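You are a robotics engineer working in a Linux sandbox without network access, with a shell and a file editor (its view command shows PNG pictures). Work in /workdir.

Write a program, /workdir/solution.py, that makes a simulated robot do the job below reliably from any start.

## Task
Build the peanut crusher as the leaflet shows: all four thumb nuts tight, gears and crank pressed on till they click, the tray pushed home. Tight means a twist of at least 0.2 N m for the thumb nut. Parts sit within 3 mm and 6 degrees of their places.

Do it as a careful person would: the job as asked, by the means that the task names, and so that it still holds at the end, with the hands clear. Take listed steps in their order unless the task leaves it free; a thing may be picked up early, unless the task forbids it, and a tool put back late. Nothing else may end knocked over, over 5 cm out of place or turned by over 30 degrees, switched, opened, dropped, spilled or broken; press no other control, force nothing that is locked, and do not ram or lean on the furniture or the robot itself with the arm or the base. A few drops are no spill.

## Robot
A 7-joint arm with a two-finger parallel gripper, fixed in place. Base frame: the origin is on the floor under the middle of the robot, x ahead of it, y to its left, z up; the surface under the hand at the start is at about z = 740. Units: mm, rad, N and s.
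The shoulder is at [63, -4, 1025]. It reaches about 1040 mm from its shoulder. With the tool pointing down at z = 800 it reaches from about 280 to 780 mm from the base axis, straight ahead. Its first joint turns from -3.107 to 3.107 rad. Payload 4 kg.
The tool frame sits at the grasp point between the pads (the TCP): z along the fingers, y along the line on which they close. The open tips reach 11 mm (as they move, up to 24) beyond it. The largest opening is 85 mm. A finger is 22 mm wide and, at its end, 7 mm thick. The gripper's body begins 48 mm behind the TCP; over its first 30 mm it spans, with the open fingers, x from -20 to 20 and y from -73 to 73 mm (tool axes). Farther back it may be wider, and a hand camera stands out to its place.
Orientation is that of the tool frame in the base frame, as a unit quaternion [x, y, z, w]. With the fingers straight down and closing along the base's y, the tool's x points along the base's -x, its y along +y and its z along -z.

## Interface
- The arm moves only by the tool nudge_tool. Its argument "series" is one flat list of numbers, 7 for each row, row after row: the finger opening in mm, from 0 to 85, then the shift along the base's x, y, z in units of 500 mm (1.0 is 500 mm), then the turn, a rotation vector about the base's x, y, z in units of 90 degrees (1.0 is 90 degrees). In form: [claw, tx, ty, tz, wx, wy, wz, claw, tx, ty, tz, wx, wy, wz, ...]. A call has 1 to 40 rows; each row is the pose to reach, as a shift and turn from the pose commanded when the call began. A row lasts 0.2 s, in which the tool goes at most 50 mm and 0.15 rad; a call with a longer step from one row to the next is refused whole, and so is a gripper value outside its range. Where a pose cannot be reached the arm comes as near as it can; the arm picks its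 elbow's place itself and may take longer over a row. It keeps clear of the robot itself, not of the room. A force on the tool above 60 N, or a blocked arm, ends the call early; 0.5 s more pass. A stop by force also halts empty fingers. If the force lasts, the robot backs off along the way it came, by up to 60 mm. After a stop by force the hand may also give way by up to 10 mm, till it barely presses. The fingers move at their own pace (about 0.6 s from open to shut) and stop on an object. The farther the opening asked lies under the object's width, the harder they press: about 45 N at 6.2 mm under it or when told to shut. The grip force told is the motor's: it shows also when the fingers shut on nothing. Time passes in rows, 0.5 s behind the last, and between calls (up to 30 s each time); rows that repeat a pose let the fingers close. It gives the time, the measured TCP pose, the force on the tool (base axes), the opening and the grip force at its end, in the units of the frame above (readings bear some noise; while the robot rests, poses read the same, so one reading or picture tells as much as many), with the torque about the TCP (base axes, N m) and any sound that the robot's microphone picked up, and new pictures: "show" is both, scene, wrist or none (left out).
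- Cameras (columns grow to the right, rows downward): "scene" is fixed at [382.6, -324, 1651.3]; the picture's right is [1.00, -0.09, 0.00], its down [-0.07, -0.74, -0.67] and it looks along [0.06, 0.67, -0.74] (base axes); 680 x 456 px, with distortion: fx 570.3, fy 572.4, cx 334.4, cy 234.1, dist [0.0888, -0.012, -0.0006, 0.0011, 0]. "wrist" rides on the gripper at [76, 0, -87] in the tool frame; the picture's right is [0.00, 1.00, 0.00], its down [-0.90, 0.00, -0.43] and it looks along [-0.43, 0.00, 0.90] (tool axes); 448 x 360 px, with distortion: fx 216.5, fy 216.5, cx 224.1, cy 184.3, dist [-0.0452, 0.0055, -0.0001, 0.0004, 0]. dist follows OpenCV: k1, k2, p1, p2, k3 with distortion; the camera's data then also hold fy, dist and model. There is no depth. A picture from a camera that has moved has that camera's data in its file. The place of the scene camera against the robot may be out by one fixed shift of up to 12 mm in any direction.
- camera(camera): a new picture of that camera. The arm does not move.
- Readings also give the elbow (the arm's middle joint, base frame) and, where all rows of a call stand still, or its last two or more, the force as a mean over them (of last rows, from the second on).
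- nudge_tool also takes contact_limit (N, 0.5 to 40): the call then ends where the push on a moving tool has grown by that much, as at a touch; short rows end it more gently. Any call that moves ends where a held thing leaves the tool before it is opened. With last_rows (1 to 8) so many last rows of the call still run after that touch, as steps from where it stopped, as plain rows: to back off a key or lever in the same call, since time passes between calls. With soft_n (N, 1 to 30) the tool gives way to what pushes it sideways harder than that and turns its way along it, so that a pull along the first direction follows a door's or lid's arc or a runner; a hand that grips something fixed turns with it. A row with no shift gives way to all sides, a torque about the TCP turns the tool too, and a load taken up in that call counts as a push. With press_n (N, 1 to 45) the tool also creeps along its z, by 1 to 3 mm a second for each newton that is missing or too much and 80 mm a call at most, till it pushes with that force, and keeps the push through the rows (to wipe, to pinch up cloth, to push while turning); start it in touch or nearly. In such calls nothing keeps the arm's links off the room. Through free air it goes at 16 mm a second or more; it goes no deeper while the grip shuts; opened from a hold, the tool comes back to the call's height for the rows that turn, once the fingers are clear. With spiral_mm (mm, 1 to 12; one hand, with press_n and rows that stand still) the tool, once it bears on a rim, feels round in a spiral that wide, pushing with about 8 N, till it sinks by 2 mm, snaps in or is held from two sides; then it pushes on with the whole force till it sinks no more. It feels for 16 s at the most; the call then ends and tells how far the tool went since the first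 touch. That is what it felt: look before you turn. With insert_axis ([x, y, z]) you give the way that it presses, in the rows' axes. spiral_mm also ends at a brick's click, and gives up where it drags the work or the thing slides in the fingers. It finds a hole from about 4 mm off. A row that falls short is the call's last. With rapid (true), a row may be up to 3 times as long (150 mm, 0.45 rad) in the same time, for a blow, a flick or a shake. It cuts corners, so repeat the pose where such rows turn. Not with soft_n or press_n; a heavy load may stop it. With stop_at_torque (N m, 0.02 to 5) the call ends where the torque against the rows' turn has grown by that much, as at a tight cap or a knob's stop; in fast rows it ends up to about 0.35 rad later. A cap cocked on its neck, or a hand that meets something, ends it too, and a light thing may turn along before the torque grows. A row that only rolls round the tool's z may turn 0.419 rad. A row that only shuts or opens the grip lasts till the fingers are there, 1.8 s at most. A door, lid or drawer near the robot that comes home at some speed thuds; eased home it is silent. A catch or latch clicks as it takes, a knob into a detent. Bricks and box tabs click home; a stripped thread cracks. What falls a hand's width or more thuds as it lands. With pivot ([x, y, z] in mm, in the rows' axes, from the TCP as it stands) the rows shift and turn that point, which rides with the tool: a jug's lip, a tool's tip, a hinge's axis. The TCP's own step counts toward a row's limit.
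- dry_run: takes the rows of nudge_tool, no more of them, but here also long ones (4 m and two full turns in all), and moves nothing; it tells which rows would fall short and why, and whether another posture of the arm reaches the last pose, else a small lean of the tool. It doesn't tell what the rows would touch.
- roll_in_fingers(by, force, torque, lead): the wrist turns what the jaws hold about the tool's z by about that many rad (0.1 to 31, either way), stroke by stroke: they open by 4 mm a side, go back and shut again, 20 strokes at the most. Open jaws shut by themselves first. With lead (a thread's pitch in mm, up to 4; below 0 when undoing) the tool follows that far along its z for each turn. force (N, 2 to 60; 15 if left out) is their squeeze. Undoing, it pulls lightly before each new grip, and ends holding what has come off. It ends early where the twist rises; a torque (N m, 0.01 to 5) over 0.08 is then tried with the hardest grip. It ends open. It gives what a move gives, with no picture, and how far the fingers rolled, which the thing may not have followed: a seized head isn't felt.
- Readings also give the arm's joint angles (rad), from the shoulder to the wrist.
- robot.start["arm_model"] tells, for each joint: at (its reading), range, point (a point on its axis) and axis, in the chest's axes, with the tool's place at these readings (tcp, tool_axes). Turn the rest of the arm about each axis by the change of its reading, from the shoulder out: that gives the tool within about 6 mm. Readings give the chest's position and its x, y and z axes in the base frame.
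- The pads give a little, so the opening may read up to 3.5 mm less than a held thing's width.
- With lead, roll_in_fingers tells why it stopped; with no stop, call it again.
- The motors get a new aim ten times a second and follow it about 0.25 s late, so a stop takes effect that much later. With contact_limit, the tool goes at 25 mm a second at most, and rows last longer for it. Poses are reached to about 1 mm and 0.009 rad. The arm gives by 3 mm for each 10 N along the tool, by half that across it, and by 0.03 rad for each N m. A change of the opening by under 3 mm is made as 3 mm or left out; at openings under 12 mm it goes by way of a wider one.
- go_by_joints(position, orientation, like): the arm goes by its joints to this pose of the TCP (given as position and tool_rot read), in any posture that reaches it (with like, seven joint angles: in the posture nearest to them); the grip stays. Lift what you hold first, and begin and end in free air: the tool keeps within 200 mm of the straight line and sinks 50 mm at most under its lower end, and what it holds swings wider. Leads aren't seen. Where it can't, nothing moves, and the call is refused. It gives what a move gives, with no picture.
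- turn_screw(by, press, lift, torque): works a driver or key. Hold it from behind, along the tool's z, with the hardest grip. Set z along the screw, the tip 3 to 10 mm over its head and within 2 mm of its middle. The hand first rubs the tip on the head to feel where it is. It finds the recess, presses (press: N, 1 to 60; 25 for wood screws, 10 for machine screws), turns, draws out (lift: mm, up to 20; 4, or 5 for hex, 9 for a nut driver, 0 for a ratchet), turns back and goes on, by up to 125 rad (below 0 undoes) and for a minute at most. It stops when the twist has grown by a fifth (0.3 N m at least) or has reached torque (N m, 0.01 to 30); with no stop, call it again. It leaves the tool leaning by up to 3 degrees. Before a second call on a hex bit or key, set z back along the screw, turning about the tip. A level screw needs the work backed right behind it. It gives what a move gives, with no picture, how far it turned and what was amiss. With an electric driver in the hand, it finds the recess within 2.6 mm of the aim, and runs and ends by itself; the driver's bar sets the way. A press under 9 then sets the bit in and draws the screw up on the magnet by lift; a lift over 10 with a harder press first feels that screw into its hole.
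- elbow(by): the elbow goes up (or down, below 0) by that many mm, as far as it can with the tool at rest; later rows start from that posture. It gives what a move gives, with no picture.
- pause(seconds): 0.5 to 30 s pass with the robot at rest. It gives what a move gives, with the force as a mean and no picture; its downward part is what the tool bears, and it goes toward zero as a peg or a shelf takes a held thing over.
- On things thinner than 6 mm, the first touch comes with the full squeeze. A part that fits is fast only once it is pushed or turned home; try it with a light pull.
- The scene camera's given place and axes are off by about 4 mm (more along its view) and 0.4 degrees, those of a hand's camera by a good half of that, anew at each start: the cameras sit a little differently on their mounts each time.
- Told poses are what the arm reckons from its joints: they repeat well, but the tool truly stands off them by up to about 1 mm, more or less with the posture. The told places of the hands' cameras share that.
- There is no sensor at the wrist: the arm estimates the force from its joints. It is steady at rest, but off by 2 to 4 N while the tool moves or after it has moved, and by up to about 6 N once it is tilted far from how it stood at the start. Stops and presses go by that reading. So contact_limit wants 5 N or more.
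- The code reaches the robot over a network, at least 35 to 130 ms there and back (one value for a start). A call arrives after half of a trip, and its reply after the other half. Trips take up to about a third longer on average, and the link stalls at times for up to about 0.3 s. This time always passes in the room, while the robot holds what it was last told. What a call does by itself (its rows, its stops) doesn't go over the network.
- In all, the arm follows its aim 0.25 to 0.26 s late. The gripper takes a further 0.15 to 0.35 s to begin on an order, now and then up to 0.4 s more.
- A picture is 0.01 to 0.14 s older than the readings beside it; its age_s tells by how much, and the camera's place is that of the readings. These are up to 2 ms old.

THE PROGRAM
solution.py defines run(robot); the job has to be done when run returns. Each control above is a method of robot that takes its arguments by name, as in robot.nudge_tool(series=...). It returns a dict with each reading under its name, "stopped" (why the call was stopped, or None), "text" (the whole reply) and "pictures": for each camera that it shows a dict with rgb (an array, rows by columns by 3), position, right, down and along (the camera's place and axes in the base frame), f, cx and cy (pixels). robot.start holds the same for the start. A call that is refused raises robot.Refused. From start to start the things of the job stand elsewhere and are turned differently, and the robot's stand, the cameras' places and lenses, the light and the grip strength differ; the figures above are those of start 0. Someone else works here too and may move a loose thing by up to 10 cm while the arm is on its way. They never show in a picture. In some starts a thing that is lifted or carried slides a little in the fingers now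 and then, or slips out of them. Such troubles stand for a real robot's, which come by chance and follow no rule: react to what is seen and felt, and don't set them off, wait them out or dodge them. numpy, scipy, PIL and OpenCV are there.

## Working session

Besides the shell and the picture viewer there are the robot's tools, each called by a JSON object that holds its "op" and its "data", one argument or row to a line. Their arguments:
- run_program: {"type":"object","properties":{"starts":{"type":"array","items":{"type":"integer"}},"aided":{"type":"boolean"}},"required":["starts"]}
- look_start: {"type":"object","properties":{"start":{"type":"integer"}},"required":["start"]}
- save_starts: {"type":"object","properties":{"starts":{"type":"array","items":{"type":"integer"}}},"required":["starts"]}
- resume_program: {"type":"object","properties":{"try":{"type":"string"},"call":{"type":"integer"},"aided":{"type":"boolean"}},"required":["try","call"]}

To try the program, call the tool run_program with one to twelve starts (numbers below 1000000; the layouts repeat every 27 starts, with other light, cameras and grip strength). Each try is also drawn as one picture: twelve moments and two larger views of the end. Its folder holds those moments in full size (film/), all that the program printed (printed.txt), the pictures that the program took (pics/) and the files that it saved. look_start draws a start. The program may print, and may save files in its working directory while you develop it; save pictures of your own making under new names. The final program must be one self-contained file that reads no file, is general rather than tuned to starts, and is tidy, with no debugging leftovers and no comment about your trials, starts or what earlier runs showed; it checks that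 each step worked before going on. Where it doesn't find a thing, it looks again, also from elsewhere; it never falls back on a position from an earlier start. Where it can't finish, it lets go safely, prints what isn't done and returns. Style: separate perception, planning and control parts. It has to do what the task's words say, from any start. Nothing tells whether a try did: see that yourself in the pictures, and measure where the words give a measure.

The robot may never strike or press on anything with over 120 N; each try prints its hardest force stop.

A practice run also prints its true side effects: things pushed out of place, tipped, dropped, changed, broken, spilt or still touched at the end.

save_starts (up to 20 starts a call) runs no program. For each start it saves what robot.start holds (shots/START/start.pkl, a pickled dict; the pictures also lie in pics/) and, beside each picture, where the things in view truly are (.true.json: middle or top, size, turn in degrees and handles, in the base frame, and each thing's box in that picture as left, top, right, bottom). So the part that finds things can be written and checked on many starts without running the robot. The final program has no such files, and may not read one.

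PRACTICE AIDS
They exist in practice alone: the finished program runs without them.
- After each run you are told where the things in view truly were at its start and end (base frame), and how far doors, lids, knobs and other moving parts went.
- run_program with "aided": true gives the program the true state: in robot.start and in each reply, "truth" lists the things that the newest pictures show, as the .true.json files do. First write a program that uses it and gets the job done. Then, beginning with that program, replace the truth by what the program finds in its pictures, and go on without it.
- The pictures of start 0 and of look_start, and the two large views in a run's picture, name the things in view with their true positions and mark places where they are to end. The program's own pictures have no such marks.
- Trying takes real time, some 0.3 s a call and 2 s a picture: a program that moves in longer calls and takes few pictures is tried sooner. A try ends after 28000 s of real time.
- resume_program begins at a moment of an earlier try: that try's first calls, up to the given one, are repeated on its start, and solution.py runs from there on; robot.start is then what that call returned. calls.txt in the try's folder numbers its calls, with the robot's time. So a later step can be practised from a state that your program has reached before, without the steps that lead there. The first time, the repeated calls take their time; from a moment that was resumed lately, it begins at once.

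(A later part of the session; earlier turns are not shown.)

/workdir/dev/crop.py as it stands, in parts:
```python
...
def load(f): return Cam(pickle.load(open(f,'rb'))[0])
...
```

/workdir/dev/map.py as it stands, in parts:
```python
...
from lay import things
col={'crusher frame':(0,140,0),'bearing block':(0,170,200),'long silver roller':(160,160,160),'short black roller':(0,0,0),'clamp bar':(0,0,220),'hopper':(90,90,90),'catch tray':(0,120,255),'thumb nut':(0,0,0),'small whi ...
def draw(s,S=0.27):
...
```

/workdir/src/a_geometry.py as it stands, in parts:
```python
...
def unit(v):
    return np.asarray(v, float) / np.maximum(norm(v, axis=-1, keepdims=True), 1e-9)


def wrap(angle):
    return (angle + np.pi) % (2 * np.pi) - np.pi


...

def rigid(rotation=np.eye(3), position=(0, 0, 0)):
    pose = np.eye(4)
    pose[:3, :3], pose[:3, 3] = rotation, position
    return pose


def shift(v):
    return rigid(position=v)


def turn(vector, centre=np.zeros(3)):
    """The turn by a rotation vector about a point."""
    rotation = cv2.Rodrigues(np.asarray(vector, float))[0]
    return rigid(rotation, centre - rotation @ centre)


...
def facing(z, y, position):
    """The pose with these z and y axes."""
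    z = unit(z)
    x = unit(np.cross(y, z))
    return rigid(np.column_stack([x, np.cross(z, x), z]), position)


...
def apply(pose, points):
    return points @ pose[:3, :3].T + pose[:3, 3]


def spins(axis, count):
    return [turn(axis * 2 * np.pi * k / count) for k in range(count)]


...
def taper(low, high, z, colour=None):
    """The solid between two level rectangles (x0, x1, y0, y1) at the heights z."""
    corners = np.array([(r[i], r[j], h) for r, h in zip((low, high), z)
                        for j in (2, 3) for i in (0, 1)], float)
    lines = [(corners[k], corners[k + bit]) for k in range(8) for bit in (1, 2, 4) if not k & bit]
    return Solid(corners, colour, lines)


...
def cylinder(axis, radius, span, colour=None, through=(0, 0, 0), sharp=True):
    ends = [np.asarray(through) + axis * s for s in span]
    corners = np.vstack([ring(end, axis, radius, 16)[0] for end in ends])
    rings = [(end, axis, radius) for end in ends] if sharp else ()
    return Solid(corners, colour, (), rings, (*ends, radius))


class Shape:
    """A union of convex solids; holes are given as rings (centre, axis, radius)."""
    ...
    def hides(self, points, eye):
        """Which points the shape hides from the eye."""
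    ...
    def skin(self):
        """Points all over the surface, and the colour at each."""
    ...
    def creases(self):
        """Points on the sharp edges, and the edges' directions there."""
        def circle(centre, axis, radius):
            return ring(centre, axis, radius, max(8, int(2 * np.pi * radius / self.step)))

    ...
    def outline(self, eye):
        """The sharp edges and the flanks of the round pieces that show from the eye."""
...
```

View /tmp/v.png

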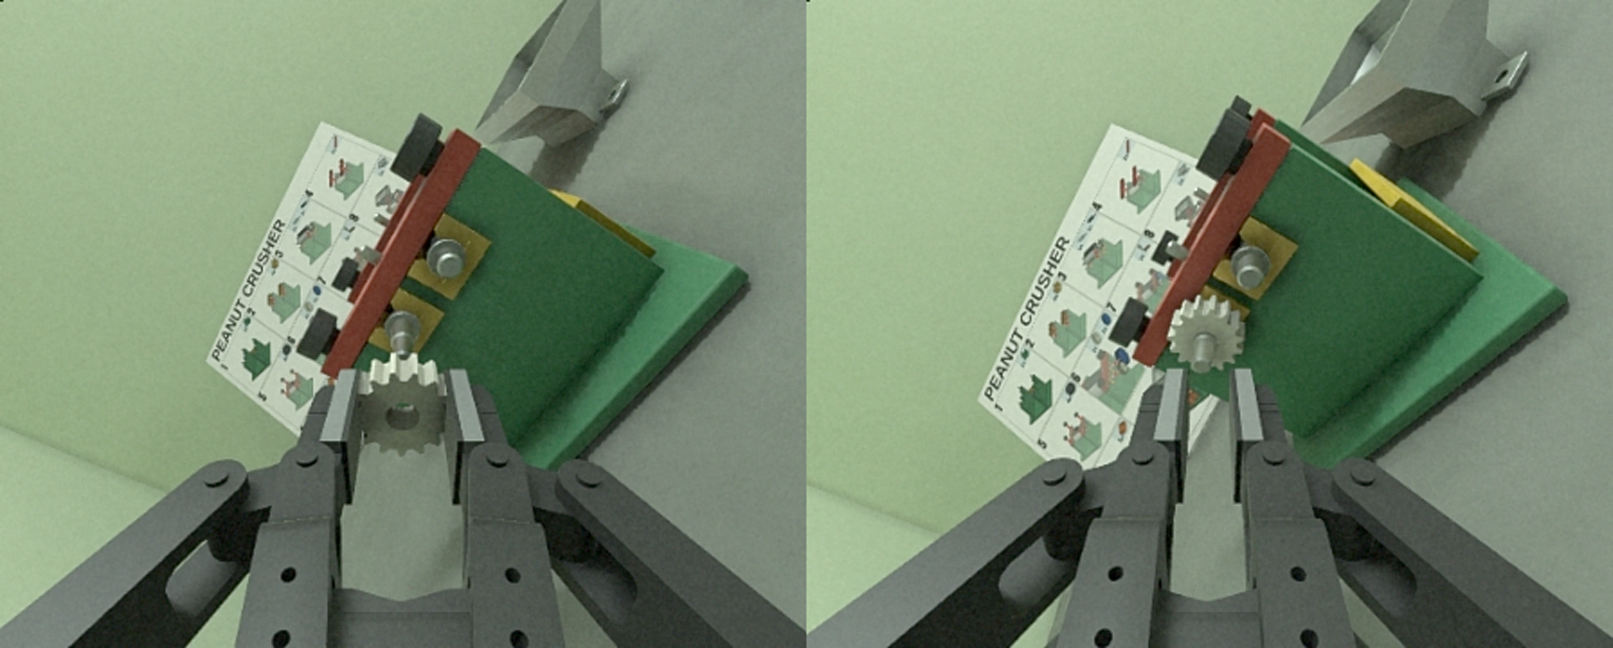

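```bash
cd /workdir/src; cat > b_kit.py <<'EOF'
# ======================================================================================
# The hand and the kit
# ======================================================================================
# The frame's axes: x toward the gears, y toward the yellow stop, z up from the table.

SIDES = (1, -1)
QUARTERS = list(product(SIDES, SIDES))
WALL_X, STUD_Y, SHAFT_Y, SHAFT_Z = 50.5, 48.0, 18.7, 101.0


def span(side, near, far):
    return side * near, side * far


def tip_reach(opening):
    """How far the fingertips stand beyond the TCP."""
    return np.sqrt(57.5 ** 2 - (opening / 2 - 5.5) ** 2) - 33


@lru_cache(None)
def hand_shape(opening):
    """The gripper, its camera and the wrist in the tool's axes."""
    tip, gap = tip_reach(opening), opening / 2
    solids = [box((-20, 20), (-38, 38), (-100, -48)), cylinder(Z, 39, (-250, -85)),
              cylinder(Z, 47, (-350, -250)), box((-55, -32), (-20, 20), (-120, -83)),
              box((62, 98), (-15, 15), (-145, -84)), box((38, 78), (-48, 48), (-168, -145))]
    for s in SIDES:
        solids += [box((-11, 11), span(s, gap, gap + 6.7), (tip - 37.5, tip)),
                   taper((-8, 8, *span(s, gap, gap + 14)), (-8, 8, *span(s, gap, gap + 10)),
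                         (tip - 20, tip - 5)),
                   box((-9, 9), span(s, gap, gap + 15), (tip - 42, tip - 20)),
                   box((-14, 14), span(s, gap, gap + 28), (tip - 55, tip - 40)),
                   taper((-20, 20, *span(s, 6, 62 + gap / 4)), (-20, 20, *span(s, gap, gap + 30)),
                         (-90, tip - 48))]
    return Shape(solids, step=3)


def pad_shape(opening):
    """The two grey pads alone."""
    tip, gap = tip_reach(opening), opening / 2
    pads = [box((-11, 11), span(s, gap + 1.3, gap + 6.7), (tip - 37.5, tip)) for s in SIDES]
    for pad in pads:
        pad.lines = [(a, b) for a, b in pad.lines if a[0] > 0 and b[0] > 0 and a[2] < tip]
    return Shape(pads)


def frame_shape():
    solids = [box((-85, 85), (-75, 75), (0, 12), 'green'),
              box((-43, 43), (62.7, 68.5), (12, 60), 'yellow')]
    for s in SIDES:
        wall = span(s, 43.5, 57.5)
        solids += [box(wall, (-62.5, 62.5), (12, 88), 'green')]
        solids += [box(wall, y, (88, 111.3), 'green') for y in ((-62.5, -31.4), (-6, 6), (31.4, 62.5))]
    solids += [cylinder(Z, 3, (111.3, 131), through=(s * WALL_X, t * STUD_Y, 0)) for s, t in QUARTERS]
    return Shape(solids, step=4)


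def block_shape():
    solids = [box((-10.5, 10.5), (-12.15, 12.15), (0, 8), 'brass')]
    for s in SIDES:
        cheek = (-10.5, 10.5, *span(s, 5.55, 12.15))
        solids += [taper(cheek, cheek, (8, 20.4), 'brass'),
                   taper(cheek, (-10.5, 10.5, *span(s, 7.5, 12.15)), (20.4, 24), 'brass')]
    solids += [box(span(s, 7.7, 10.5), span(t, 12.15, 15), (0, 24), 'brass') for s, t in QUARTERS]
    return Shape(solids, step=1.5)


def roller_shape(colour, crank_end):
    solids = [cylinder(X, 17.5, (-38, 38), colour), cylinder(X, 5, (-61, -38)),
              cylinder(X, 5, (38, 62.5)), cylinder(X, 8, (62.5, 65)), cylinder(X, 5, (65, 77))]
    return Shape(solids + [cylinder(X, 3.9, (77, 94))] * crank_end)


def bar_shape():
    holes = [((0, s * STUD_Y, z), Z, 3.75) for s in SIDES for z in (0, 12)]
    return Shape([box((-8, 8), (-62, 62), (0, 12), 'red'), cylinder(Z, 3, (12, 21.5))], holes)


def nut_shape():
    solids = [cylinder(Z, 12.1, (5, 15), 'black'), cylinder(Z, 7, (0, 5), 'black')]
    return Shape(solids, [((0, 0, z), Z, 3.35) for z in (0, 15)], step=1.2)


def gear_shape(radius, colour):
    bore = [((0, 0, z), Z, 5.25) for z in (-6, 6)]
    return Shape([cylinder(Z, radius, (-6, 6), colour)], bore, step=1.5)


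def crank_shape():
    solids = [cylinder(X, 10, (0, 16)), box((0, 5), (6, 66), (-8, 8)),
              cylinder(X, 9.5, (14, 47), 'wood', (0, 57, 0), sharp=False),
              cylinder(X, 6, (5, 52), 'wood', (0, 57, 0), sharp=False)]
    return Shape(solids, [((x, 0, 0), X, 4.2) for x in (0, 16)], step=1.5)


def walls(low, high, z, thickness, colour=None):
    """Four walls between two rectangles, each given by its outer half sizes."""
    def long_wall(s, a, b):
        return (-a, a, *span(s, b - thickness, b))

    def short_wall(s, a, b):
        return (*span(s, a - thickness, a), -b, b)

    return [taper(wall(s, *low), wall(s, *high), z, colour)
            for s in SIDES for wall in (long_wall, short_wall)]


def hopper_shape():
    throat, rim = (38.7, 17.2), (62.2, 48.2)
    solids = walls(throat, throat, (0, 14), 3.2) + walls(throat, rim, (14, 61.4), 3.2)
    solids += walls(rim, rim, (61.4, 81), 3.2) + [box(span(s, 38.7, 61), (-12, 12), (0, 4)) for s in SIDES]
    return Shape(solids, step=3)


def tray_shape():
    solids = [box((-41, 41), (-57.5, 57.5), (0, 2.5), 'orange'),
              box((-5.75, 5.75), (-84, -57.5), (20, 36), 'orange')]
    return Shape(solids + walls((41, 57.5), (41, 57.5), (0, 40), 2.3, 'orange'), step=3)


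LEAFLET = Shape([taper((-208, 208, 0, 140), (-208, 208, 124, 140), (0, 279))], step=8)
ROLLER_REST = Shape([box((-36, 36), (-65, 65), (0, 12), 'wood')], step=4)


@dataclass(eq=False)
class Pinch:
    """A place to grip, in the part's axes: its middle, the line of closing and the width."""
    centre: tuple
    axis: np.ndarray
    width: float

    def holds(self, approach, depth, leans=(0,)):
        """Holds whose fingers point along approach, leaning about the line of closing."""
        for lean, side in product(np.multiply(leans, DEG), SIDES):
            z = turn(self.axis * lean)[:3, :3] @ approach
            beyond = (depth - 11 * abs(np.sin(lean))) / np.cos(lean) - tip_reach(self.width)
            yield Hold(facing(z, side * self.axis, self.centre + z * beyond), self.width)


@dataclass(eq=False)
class Hold:
    """The tool's pose in the part's axes, and the width between the pads."""
    tool: np.ndarray
    width: float


@dataclass(eq=False)
class Kind:
    name: str
    shape: Shape
    colour: str         # by which it is noticed
    ups: list           # its own directions that can point up at rest; first, as it is laid out
    twins: list         # turns about its origin that leave it the same
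    pinches: list       # where it can be gripped to move it about
    holds: list = ()    # the holds in which it can be fitted, the best first
    seats: list = ()    # its places, in the frame's axes
    rolls: list = ()    # further turns that it may have at its place
    way_in: np.ndarray = None    # the last stretch to its place, in the frame's axes
    depth: float = 0    # the part of that stretch in which it is guided


def round_pinches(axis, centre, width):
    across = np.roll(axis, 1)
    return [Pinch(centre, spin[:3, :3] @ across, width) for spin in spins(axis, 24)[:12]]


def roller_kind(name, colour, y):
    pinches = round_pinches(X, (2, 0, 0), 35)
    holds = [*pinches[0].holds(-Z, 7), *pinches[0].holds(-Z, 4.5)]
    return Kind(name, roller_shape(colour, y < 0), colour, [Z], spins(X, 36), pinches, holds,
                [shift((0, y, SHAFT_Z))], way_in=-30 * Z, depth=16)


def gear_kind(name, radius, width, colour, y, depth):
    pinches = round_pinches(Z, (0, 0, 0), width)
    twins = [spin @ flip for spin in spins(Z, 24) for flip in spins(X, 2)]
    return Kind(name, gear_shape(radius, colour), colour, [Z, X], twins, pinches,
                list(pinches[0].holds(-Z, 4))[:1], [shift((72.5, y, SHAFT_Z)) @ turn(Y * np.pi / 2)],
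                way_in=-(depth + 14) * X, depth=depth)


HALF_TURNS = spins(Z, 2)
FRAME = Kind('frame', frame_shape(), 'green', [Z], [SAME],
             [Pinch((s * WALL_X, 0, 92), X, 14) for s in SIDES]
             + [Pinch((s * WALL_X, t * 52, 66), X, 14) for s, t in QUARTERS])
BLOCK = Kind('bearing block', block_shape(), 'brass', [Z, Y, X, -Z], HALF_TURNS,
             [Pinch((0, 0, 12), X, 21), Pinch((0, 0, 12), Y, 30), Pinch((0, 0, 12), Z, 24)],
             list(Pinch((0, 0, 12), X, 21).holds(-Z, 8, (0, 15, -15))),
             [shift((s * WALL_X, t * SHAFT_Y, 88)) for s, t in QUARTERS], way_in=-35 * Z, depth=23.3)
SILVER = roller_kind('long silver roller', 'steel', -SHAFT_Y)
BLACK = roller_kind('short black roller', 'black', SHAFT_Y)
BAR = Kind('clamp bar', bar_shape(), 'red', [Z, X], HALF_TURNS,
           [Pinch((0, y, 6), X, 16) for y in (0, 25, -25)] + [Pinch((0, y, 6), Z, 12) for y in (16, -16)],
           list(Pinch((0, 0, 8), X, 16).holds(-Z, 2.2)),
           [shift((s * WALL_X, 0, 112)) for s in SIDES], way_in=-31 * Z, depth=19)
NUT = Kind('thumb nut', nut_shape(), 'black', [Z, -Z, X], spins(Z, 24), round_pinches(Z, (0, 0, 10), 24.4),
           list(Pinch((0, 0, 10), X, 24.4).holds(-Z, 6))[:1],
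           [shift((s * WALL_X, t * STUD_Y, 124)) for s, t in QUARTERS], way_in=-19 * Z, depth=7)
WHITE = gear_kind('small white gear', 14.8, 28.5, 'white', -SHAFT_Y, 27.5)
BLUE = gear_kind('large blue gear', 22.0, 42.0, 'blue', SHAFT_Y, 10.5)
CRANK = Kind('crank', crank_shape(), 'wood', [Z, -Z, X], [SAME],
             [Pinch((17, 0, 0), Y, 20), Pinch((2.5, 30, 0), X, 5), Pinch((28, 57, 0), Y, 19)],
             [hold for z in (Z, -Z) for hold in Pinch((17, 0, 0), Y, 20).holds(z, 6)],
             [shift((80, -SHAFT_Y, SHAFT_Z))], spins(X, 24), way_in=-28 * X, depth=14)
HOPPER = Kind('hopper', hopper_shape(), None, [Z, unit((0, 61.4, -36)), Y, X, -Z], HALF_TURNS,
              [Pinch((x, s * 46.6, 73), Y, 3.2) for s in SIDES for x in (0, 30, -30)]
              + [Pinch((s * 60.6, y, 73), X, 3.2) for s in SIDES for y in (0, 22, -22)],
              list(Pinch((0, 46.6, 73), Y, 3.2).holds(-Z, 8, (0, 15, -15))),
              [shift((0, 0, 124))], way_in=-28 * Z, depth=9.5)
TRAY = Kind('catch tray', tray_shape(), 'orange', [Z, X, -Z], [SAME],
            [Pinch((0, -73, 28), X, 11.5), Pinch((0, 56.3, 28), Y, 2.3)]
            + [Pinch((s * 39.8, y, 28), X, 2.3) for s in SIDES for y in (0, 30, -30)],
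            list(Pinch((0, -75, 28), X, 11.5).holds(-Z, 10, (25, 35, 45))),
            [shift((0, 5.2, 12))], way_in=145 * Y, depth=125)
STEPS = [BLOCK, BLACK, SILVER, BAR, NUT, WHITE, BLUE, CRANK, HOPPER, TRAY]


@dataclass(eq=False)
class Thing:
    """Something on the table; once it has a seat, it is part of the crusher."""
    shape: Shape
    pose: np.ndarray
    kind: Kind = None
    seat: np.ndarray = None

    @property
    def centre(self):
        return apply(self.pose, self.shape.centre)


def resting(shape, turned, spot, floor=TABLE):
    """The pose in which the shape, turned so, lies on the floor with its middle over the spot."""
    rotation = turned[:3, :3]
    middle, lowest = rotation @ shape.centre, (shape.corners @ rotation[2]).min()
    return rigid(rotation, (spot[0] - middle[0], spot[1] - middle[1], floor - lowest))


EOF
cat > c_view.py <<'EOF'
# ======================================================================================
# Perception
# ======================================================================================

EDGE_BINS = 12
FLAT = (30, 30, 0.3, 0.002, 0.002, 1)    # how freely a thing on the table shifts and turns
LOOSE = (30, 30, 30, 1, 1, 1)


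def camera_pose(picture):
    axes = np.column_stack([picture[name] for name in ('right', 'down', 'along')])
    return rigid(Rotation.from_matrix(axes).as_matrix(), picture['position'])


class View:
    """A picture with its camera's pose; a wrist picture also has the hand that shows in it."""

    def __init__(self, picture, pose, hand=None):
        self.rgb = np.asarray(picture['rgb'], np.float32)[..., :3]
        self.pose, self.hand = pose, hand
        self.focus = np.array([picture['f'], picture.get('fy', picture['f'])], float)
        self.middle = np.array([picture['cx'], picture['cy']], float)
        self.lens = np.array(picture.get('dist', np.zeros(5)), float)
        self.size = np.array(self.rgb.shape[1::-1])

    @property
    def eye(self):
        return self.pose[:3, 3]

    def project(self, points):
        """Pixels of points; those behind the camera or far aside fall outside the picture."""
        local = (points - self.eye) @ self.pose[:3, :3]
        depth = np.maximum(local[..., 2], 1e-3)
        x, y = np.clip(local[..., 0] / depth, -1.7, 1.7), np.clip(local[..., 1] / depth, -1.7, 1.7)
        k1, k2, p1, p2, k3 = self.lens
        r = x * x + y * y
        scale = 1 + r * (k1 + r * (k2 + r * k3))
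        bent = (x * scale + 2 * p1 * x * y + p2 * (r + 2 * x * x),
                y * scale + 2 * p2 * x * y + p1 * (r + 2 * y * y))
        return np.stack(bent, axis=-1) * self.focus + self.middle

    def inside(self, pixels, border=3):
        return ((pixels > border) & (pixels < self.size - 1 - border)).all(axis=-1)

    def shows(self, points, screens=()):
        """Which points are in the picture and not behind the hand or one of the screens."""
        shown = self.inside(self.project(points))
        for thing in [*screens, *([self.hand] if self.hand else [])]:
            local = inv(thing.pose)
            shown[shown] = ~thing.shape.hides(apply(local, points[shown]), apply(local, self.eye))
        return shown

    def scale(self, point):
        """The size of a pixel at a point."""
        return norm(point - self.eye) / self.focus[0]

    def read(self, image, pixels):
        return cv2.remap(image, pixels.astype(np.float32), None, cv2.INTER_LINEAR)

    @cached_property
    def slopes(self):
        """The gradient of the colour channel that changes most at each pixel."""
        smooth = cv2.GaussianBlur(self.rgb, (0, 0), 0.7)
        dx, dy = (cv2.Sobel(smooth, cv2.CV_32F, *order) / 8 for order in ((1, 0), (0, 1)))
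        best = (dx ** 2 + dy ** 2).argmax(axis=2)[..., None]
        return tuple(np.take_along_axis(d, best, axis=2)[..., 0] for d in (dx, dy))

    @cached_property
    def grain(self):
        return max(float(np.percentile(np.hypot(*self.slopes), 35)), 0.4)

    @cached_property
    def edge_nearness(self):
        """For each direction, how near each pixel is to an edge that runs that way (0 to 1)."""
        dx, dy = self.slopes
        gain = 10 / self.grain
        edges = cv2.Canny((dx * gain).astype(np.int16), (dy * gain).astype(np.int16), 22, 40,
                          L2gradient=True) > 0
        angle, maps = np.arctan2(dy, dx), []
        for k in range(EDGE_BINS):
            fitting = edges & (abs(wrap(2 * (angle - k * np.pi / EDGE_BINS))) < 44 * DEG)
            away = cv2.distanceTransform((~fitting).astype(np.uint8), cv2.DIST_L2, 3)
            maps.append(np.exp(-0.5 * (np.minimum(away, 9) / 1.2) ** 2))
        return np.array(maps)

    def edges_of(self, shape, pose, screens):
        """The shape's edges that show: points, pixels, normals in the picture, and weights."""
        points, along = shape.outline(apply(inv(pose), self.eye))
        points, along = apply(pose, points), along @ pose[:3, :3].T
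        shown = self.shows(points, screens)
        points, along = points[shown], along[shown]
        pixels = self.project(points)
        run = (self.project(points + along * 0.1) - pixels) * 10 * shape.step
        return points, pixels, unit(run[:, ::-1] * (-1, 1)), np.minimum(norm(run, axis=1), 3)

    def nearness(self, pixels, normals):
        bins = np.round(np.arctan2(normals[:, 1], normals[:, 0]) * EDGE_BINS / np.pi).astype(int)
        cells = np.clip(np.round(pixels).astype(int), 0, self.size - 1)
        return self.edge_nearness[bins % EDGE_BINS, cells[..., 1], cells[..., 0]]

    def edge_offsets(self, pixels, normals, reach):
        """How far along each normal the most likely edge lies, and how strong it is."""
        steps = np.arange(-reach - 1, reach + 1.01, 0.25)
        line = pixels[:, None] + steps[:, None] * normals[:, None]
        aside = (normals[:, ::-1] * (-1, 1))[:, None]
        profile = sum(cv2.remap(self.rgb, (line + k * aside).astype(np.float32), None, cv2.INTER_CUBIC)
                      for k in (-1, 0, 1)) / 3
        rise = norm(profile[:, 4:] - profile[:, :-4], axis=2)
        before, here, after, steps = rise[:, :-2], rise[:, 1:-1], rise[:, 2:], steps[3:-3]
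        peaks = np.where((here >= before) & (here > after), here, 0)
        best = np.arange(len(pixels)), (peaks * np.exp(-0.5 * (steps / (0.6 * reach)) ** 2)).argmax(axis=1)
        bend = np.minimum(before[best] - 2 * here[best] + after[best], -1e-6)
        return steps[best[1]] + np.clip((before[best] - after[best]) / bend, -2, 2) / 8, peaks[best]

    def pulls(self, shape, pose, screens, reach, axes):
        """Normal equations for the small motion, in the given axes, that lays the shape on its edges."""
        points, pixels, normals, weights = self.edges_of(shape, pose, screens)
        if len(points) < 5:
            return np.zeros((6, 6)), np.zeros(6)
        offsets, strength = self.edge_offsets(pixels, normals, reach)
        weights = weights / max(weights.sum(), 120) * 600
        weights *= np.clip(strength / (5 * self.grain) - 0.6, 0, 1) / (1 + (offsets / (0.3 * reach)) ** 2) ** 2
        rates = np.column_stack([((self.project(points + 0.1 * axis) - pixels) * normals).sum(axis=1) * 10
                                 for axis in axes[:3, :3].T])
        rows = np.hstack([rates, np.cross(apply(inv(axes), points), rates)])
        return rows.T @ (rows * weights[:, None]), rows.T @ (weights * offsets)


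def motion(step):
    return shift(step[:3]) @ turn(step[3:])


def fit(views, shape, pose, screens=(), spread=FLAT, axes=SAME, reaches=(3, 2.5, 2, 1.5, 1.5)):
    """The pose near the given one that fits the pictures' edges; spread is how far it may be off."""
    stiffness, total = np.diag(1 / np.square(spread)), np.zeros(6)
    for reach in reaches:
        here = rigid(axes[:3, :3], apply(pose, shape.centre))
        matrices, vectors = zip(*[view.pulls(shape, pose, screens, reach, here) for view in views])
        step = np.linalg.solve(sum(matrices) + stiffness, sum(vectors) - stiffness @ total)
        pose, total = here @ motion(step) @ inv(here) @ pose, total + step
    return pose


def edge_match(views, shape, pose, screens=(), offsets=np.zeros((1, 3))):
    """The share of the shape's outline that lies on edges, for each small offset of the pose."""
    found, length, centre = np.zeros(len(offsets)), 1e-6, apply(pose, shape.centre)
    for view in views:
        points, pixels, normals, weights = view.edges_of(shape, pose, screens)
        if len(points):
            middle = points.mean(axis=0)
            moves = view.project(middle + offsets) - view.project(middle)
            found += view.nearness(pixels + moves[:, None], normals) @ weights
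            length += weights.sum()
    return found / (length + 15)


EOF
cat > ../dev/lib.py <<'EOF'
import os,glob,pickle,sys,time
os.environ['OMP_NUM_THREADS']=os.environ['OPENBLAS_NUM_THREADS']='1'
for _f in sorted(glob.glob('/workdir/src/[a-z]_*.py')): exec(compile(open(_f).read(),_f,'exec'))
np.set_printoptions(suppress=True,linewidth=200,precision=2)
from PIL import Image
def tool_of(d): return rigid(Rotation.from_quat(d[2]).as_matrix(),d[1])
def loadview(f,w=85,fix=SAME):
    d=pickle.load(open(f,'rb')); v=View(d[0],camera_pose(d[0])@fix,Thing(hand_shape(int(w)),tool_of(d))); v.truth=d[3]; return v
def overlay(v,things,screens=(),zoom=2,crop=None,gamma=.75,size=None):
    im=(255*(v.rgb/255)**gamma).astype(np.uint8); P=[v.edges_of(t.shape,t.pose,[s for s in screens if s is not t])[1] for t in things]; o=np.zeros(2)
    if size:
        A=np.vstack(P) if sum(map(len,P)) else np.array([[0,0],v.size]); lo,hi=A.min(0)-6,A.max(0)+6; zoom=size/max(hi-lo); o=(lo+hi)/2-size/2/zoom; sz=(size,size)
    else: sz=tuple(int(x*zoom) for x in v.size)
    im=cv2.warpAffine(im,np.array([[zoom,0,-zoom*o[0]],[0,zoom,-zoom*o[1]]]),sz,flags=cv2.INTER_CUBIC)
    for p in P:
        for q in p: cv2.circle(im,tuple(int(x) for x in (q-o)*zoom*16),12,(255,0,255),-1,cv2.LINE_AA,4)
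    return im
def sheet(ims,cols,out='/tmp/v.png'):
    h=max(i.shape[0] for i in ims); w=max(i.shape[1] for i in ims); M=np.zeros((h*((len(ims)+cols-1)//cols),w*cols,3),np.uint8)
    for k,i in enumerate(ims): M[h*(k//cols):h*(k//cols)+i.shape[0],w*(k%cols):w*(k%cols)+i.shape[1]]=i
    Image.fromarray(M).save(out)
def label(im,t): cv2.putText(im,str(t),(3,12),0,.45,(255,255,0),1,cv2.LINE_AA); return im
KINDS={k.name:k for k in STEPS}; KINDS['crusher frame']=FRAME
def ypr(T): return np.r_[T[:3,3],np.degrees(Rotation.from_matrix(T[:3,:3]).as_euler('ZYX'))]
EOF
cd ../dev; cat > t2.py <<'EOF'
from lib import *
t=time.time()
for k in [FRAME]+STEPS: print(k.name,len(k.shape.planes),len(k.shape.creases[0]),len(k.shape.skin[0]),end=' | ')
print(len(hand_shape(85).skin[0]),time.time()-t)
ims=[]
for f,w in (('014_start114/white_hover',28),('020_start114/pre',46),('008_start111/s3',85)):
    v=loadview(f'../runs/{f}.pkl',w); h=v.hand; v.hand=None
    im=overlay(v,[h],zoom=1.3); v.hand=h
    ims.append(im)
sheet(ims,3)
EOF
python3 t2.py
```

```text
frame 132 1112 2308 | bearing block 54 440 706 | short black roller 90 248 821 | long silver roller 108 272 887 | clamp bar 24 366 516 | thumb nut 36 232 412 | small white gear 18 164 314 | large blue gear 18 226 554 | crank 60 291 1128 | hopper 84 998 1654 | catch tray 36 518 1525 | 5540 0.2633070945739746
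```

View /tmp/v.png

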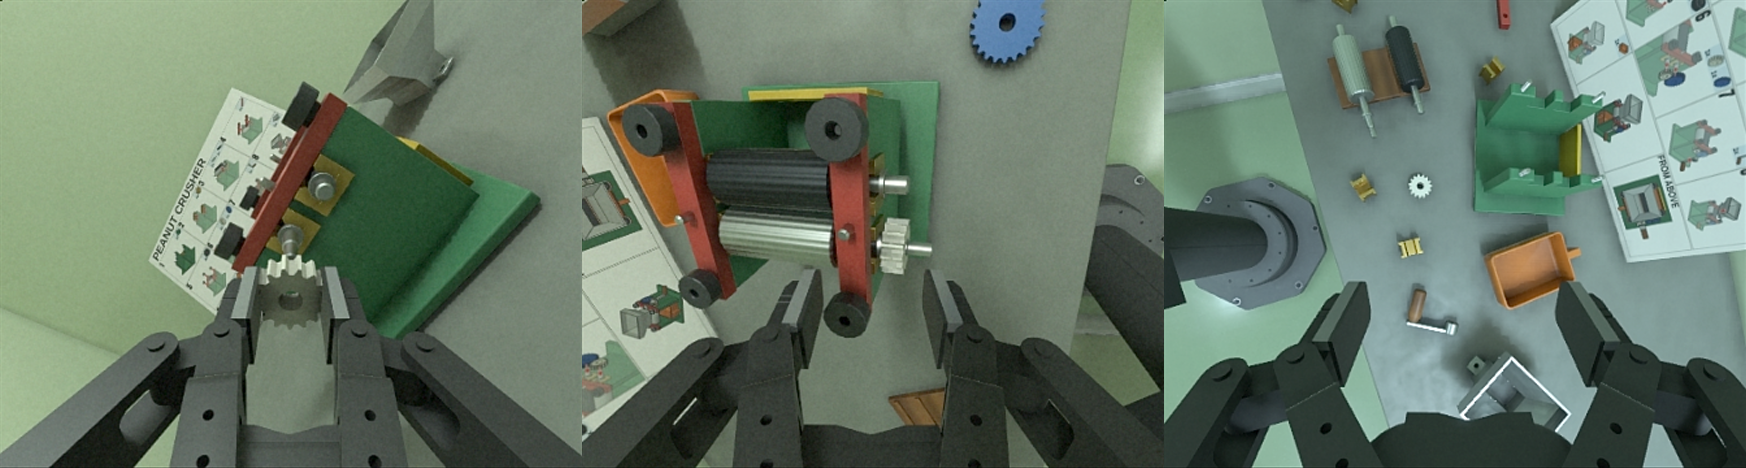

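```bash
cd /workdir; ls src dev runs; wc -l src/*
```

```text
dev:
base.py
crop.py
e1.py
e10.py
e11.py
e12.py
e13.py
e14.py
e2.py
e3.py
e4.py
e5.py
e6.py
e7.py
e8.py
e9.py
fit0.py
fk.py
geo.py
he0.npy
lay.py
lib.py
m2.py
m3.py
m4.py
m5.py
m6.py
m_frame.py
map.py
mont.py
t1.py
t2.py
x0.py

runs:
003_start4
004_start0
005_start0
006_start0
007_start0
008_start109
008_start110
008_start111
008_start112
008_start113
008_start114
009_start114
010_start114
011_start114
012_start114
013_start114
014_start114
015_start114
016_start114
017_start114
018_start114
019_start114
020_start114
021_start114
022_start114

src:
a_geometry.py
b_kit.py
c_view.py
  213 src/a_geometry.py
  237 src/b_kit.py
  156 src/c_view.py
  606 total
```

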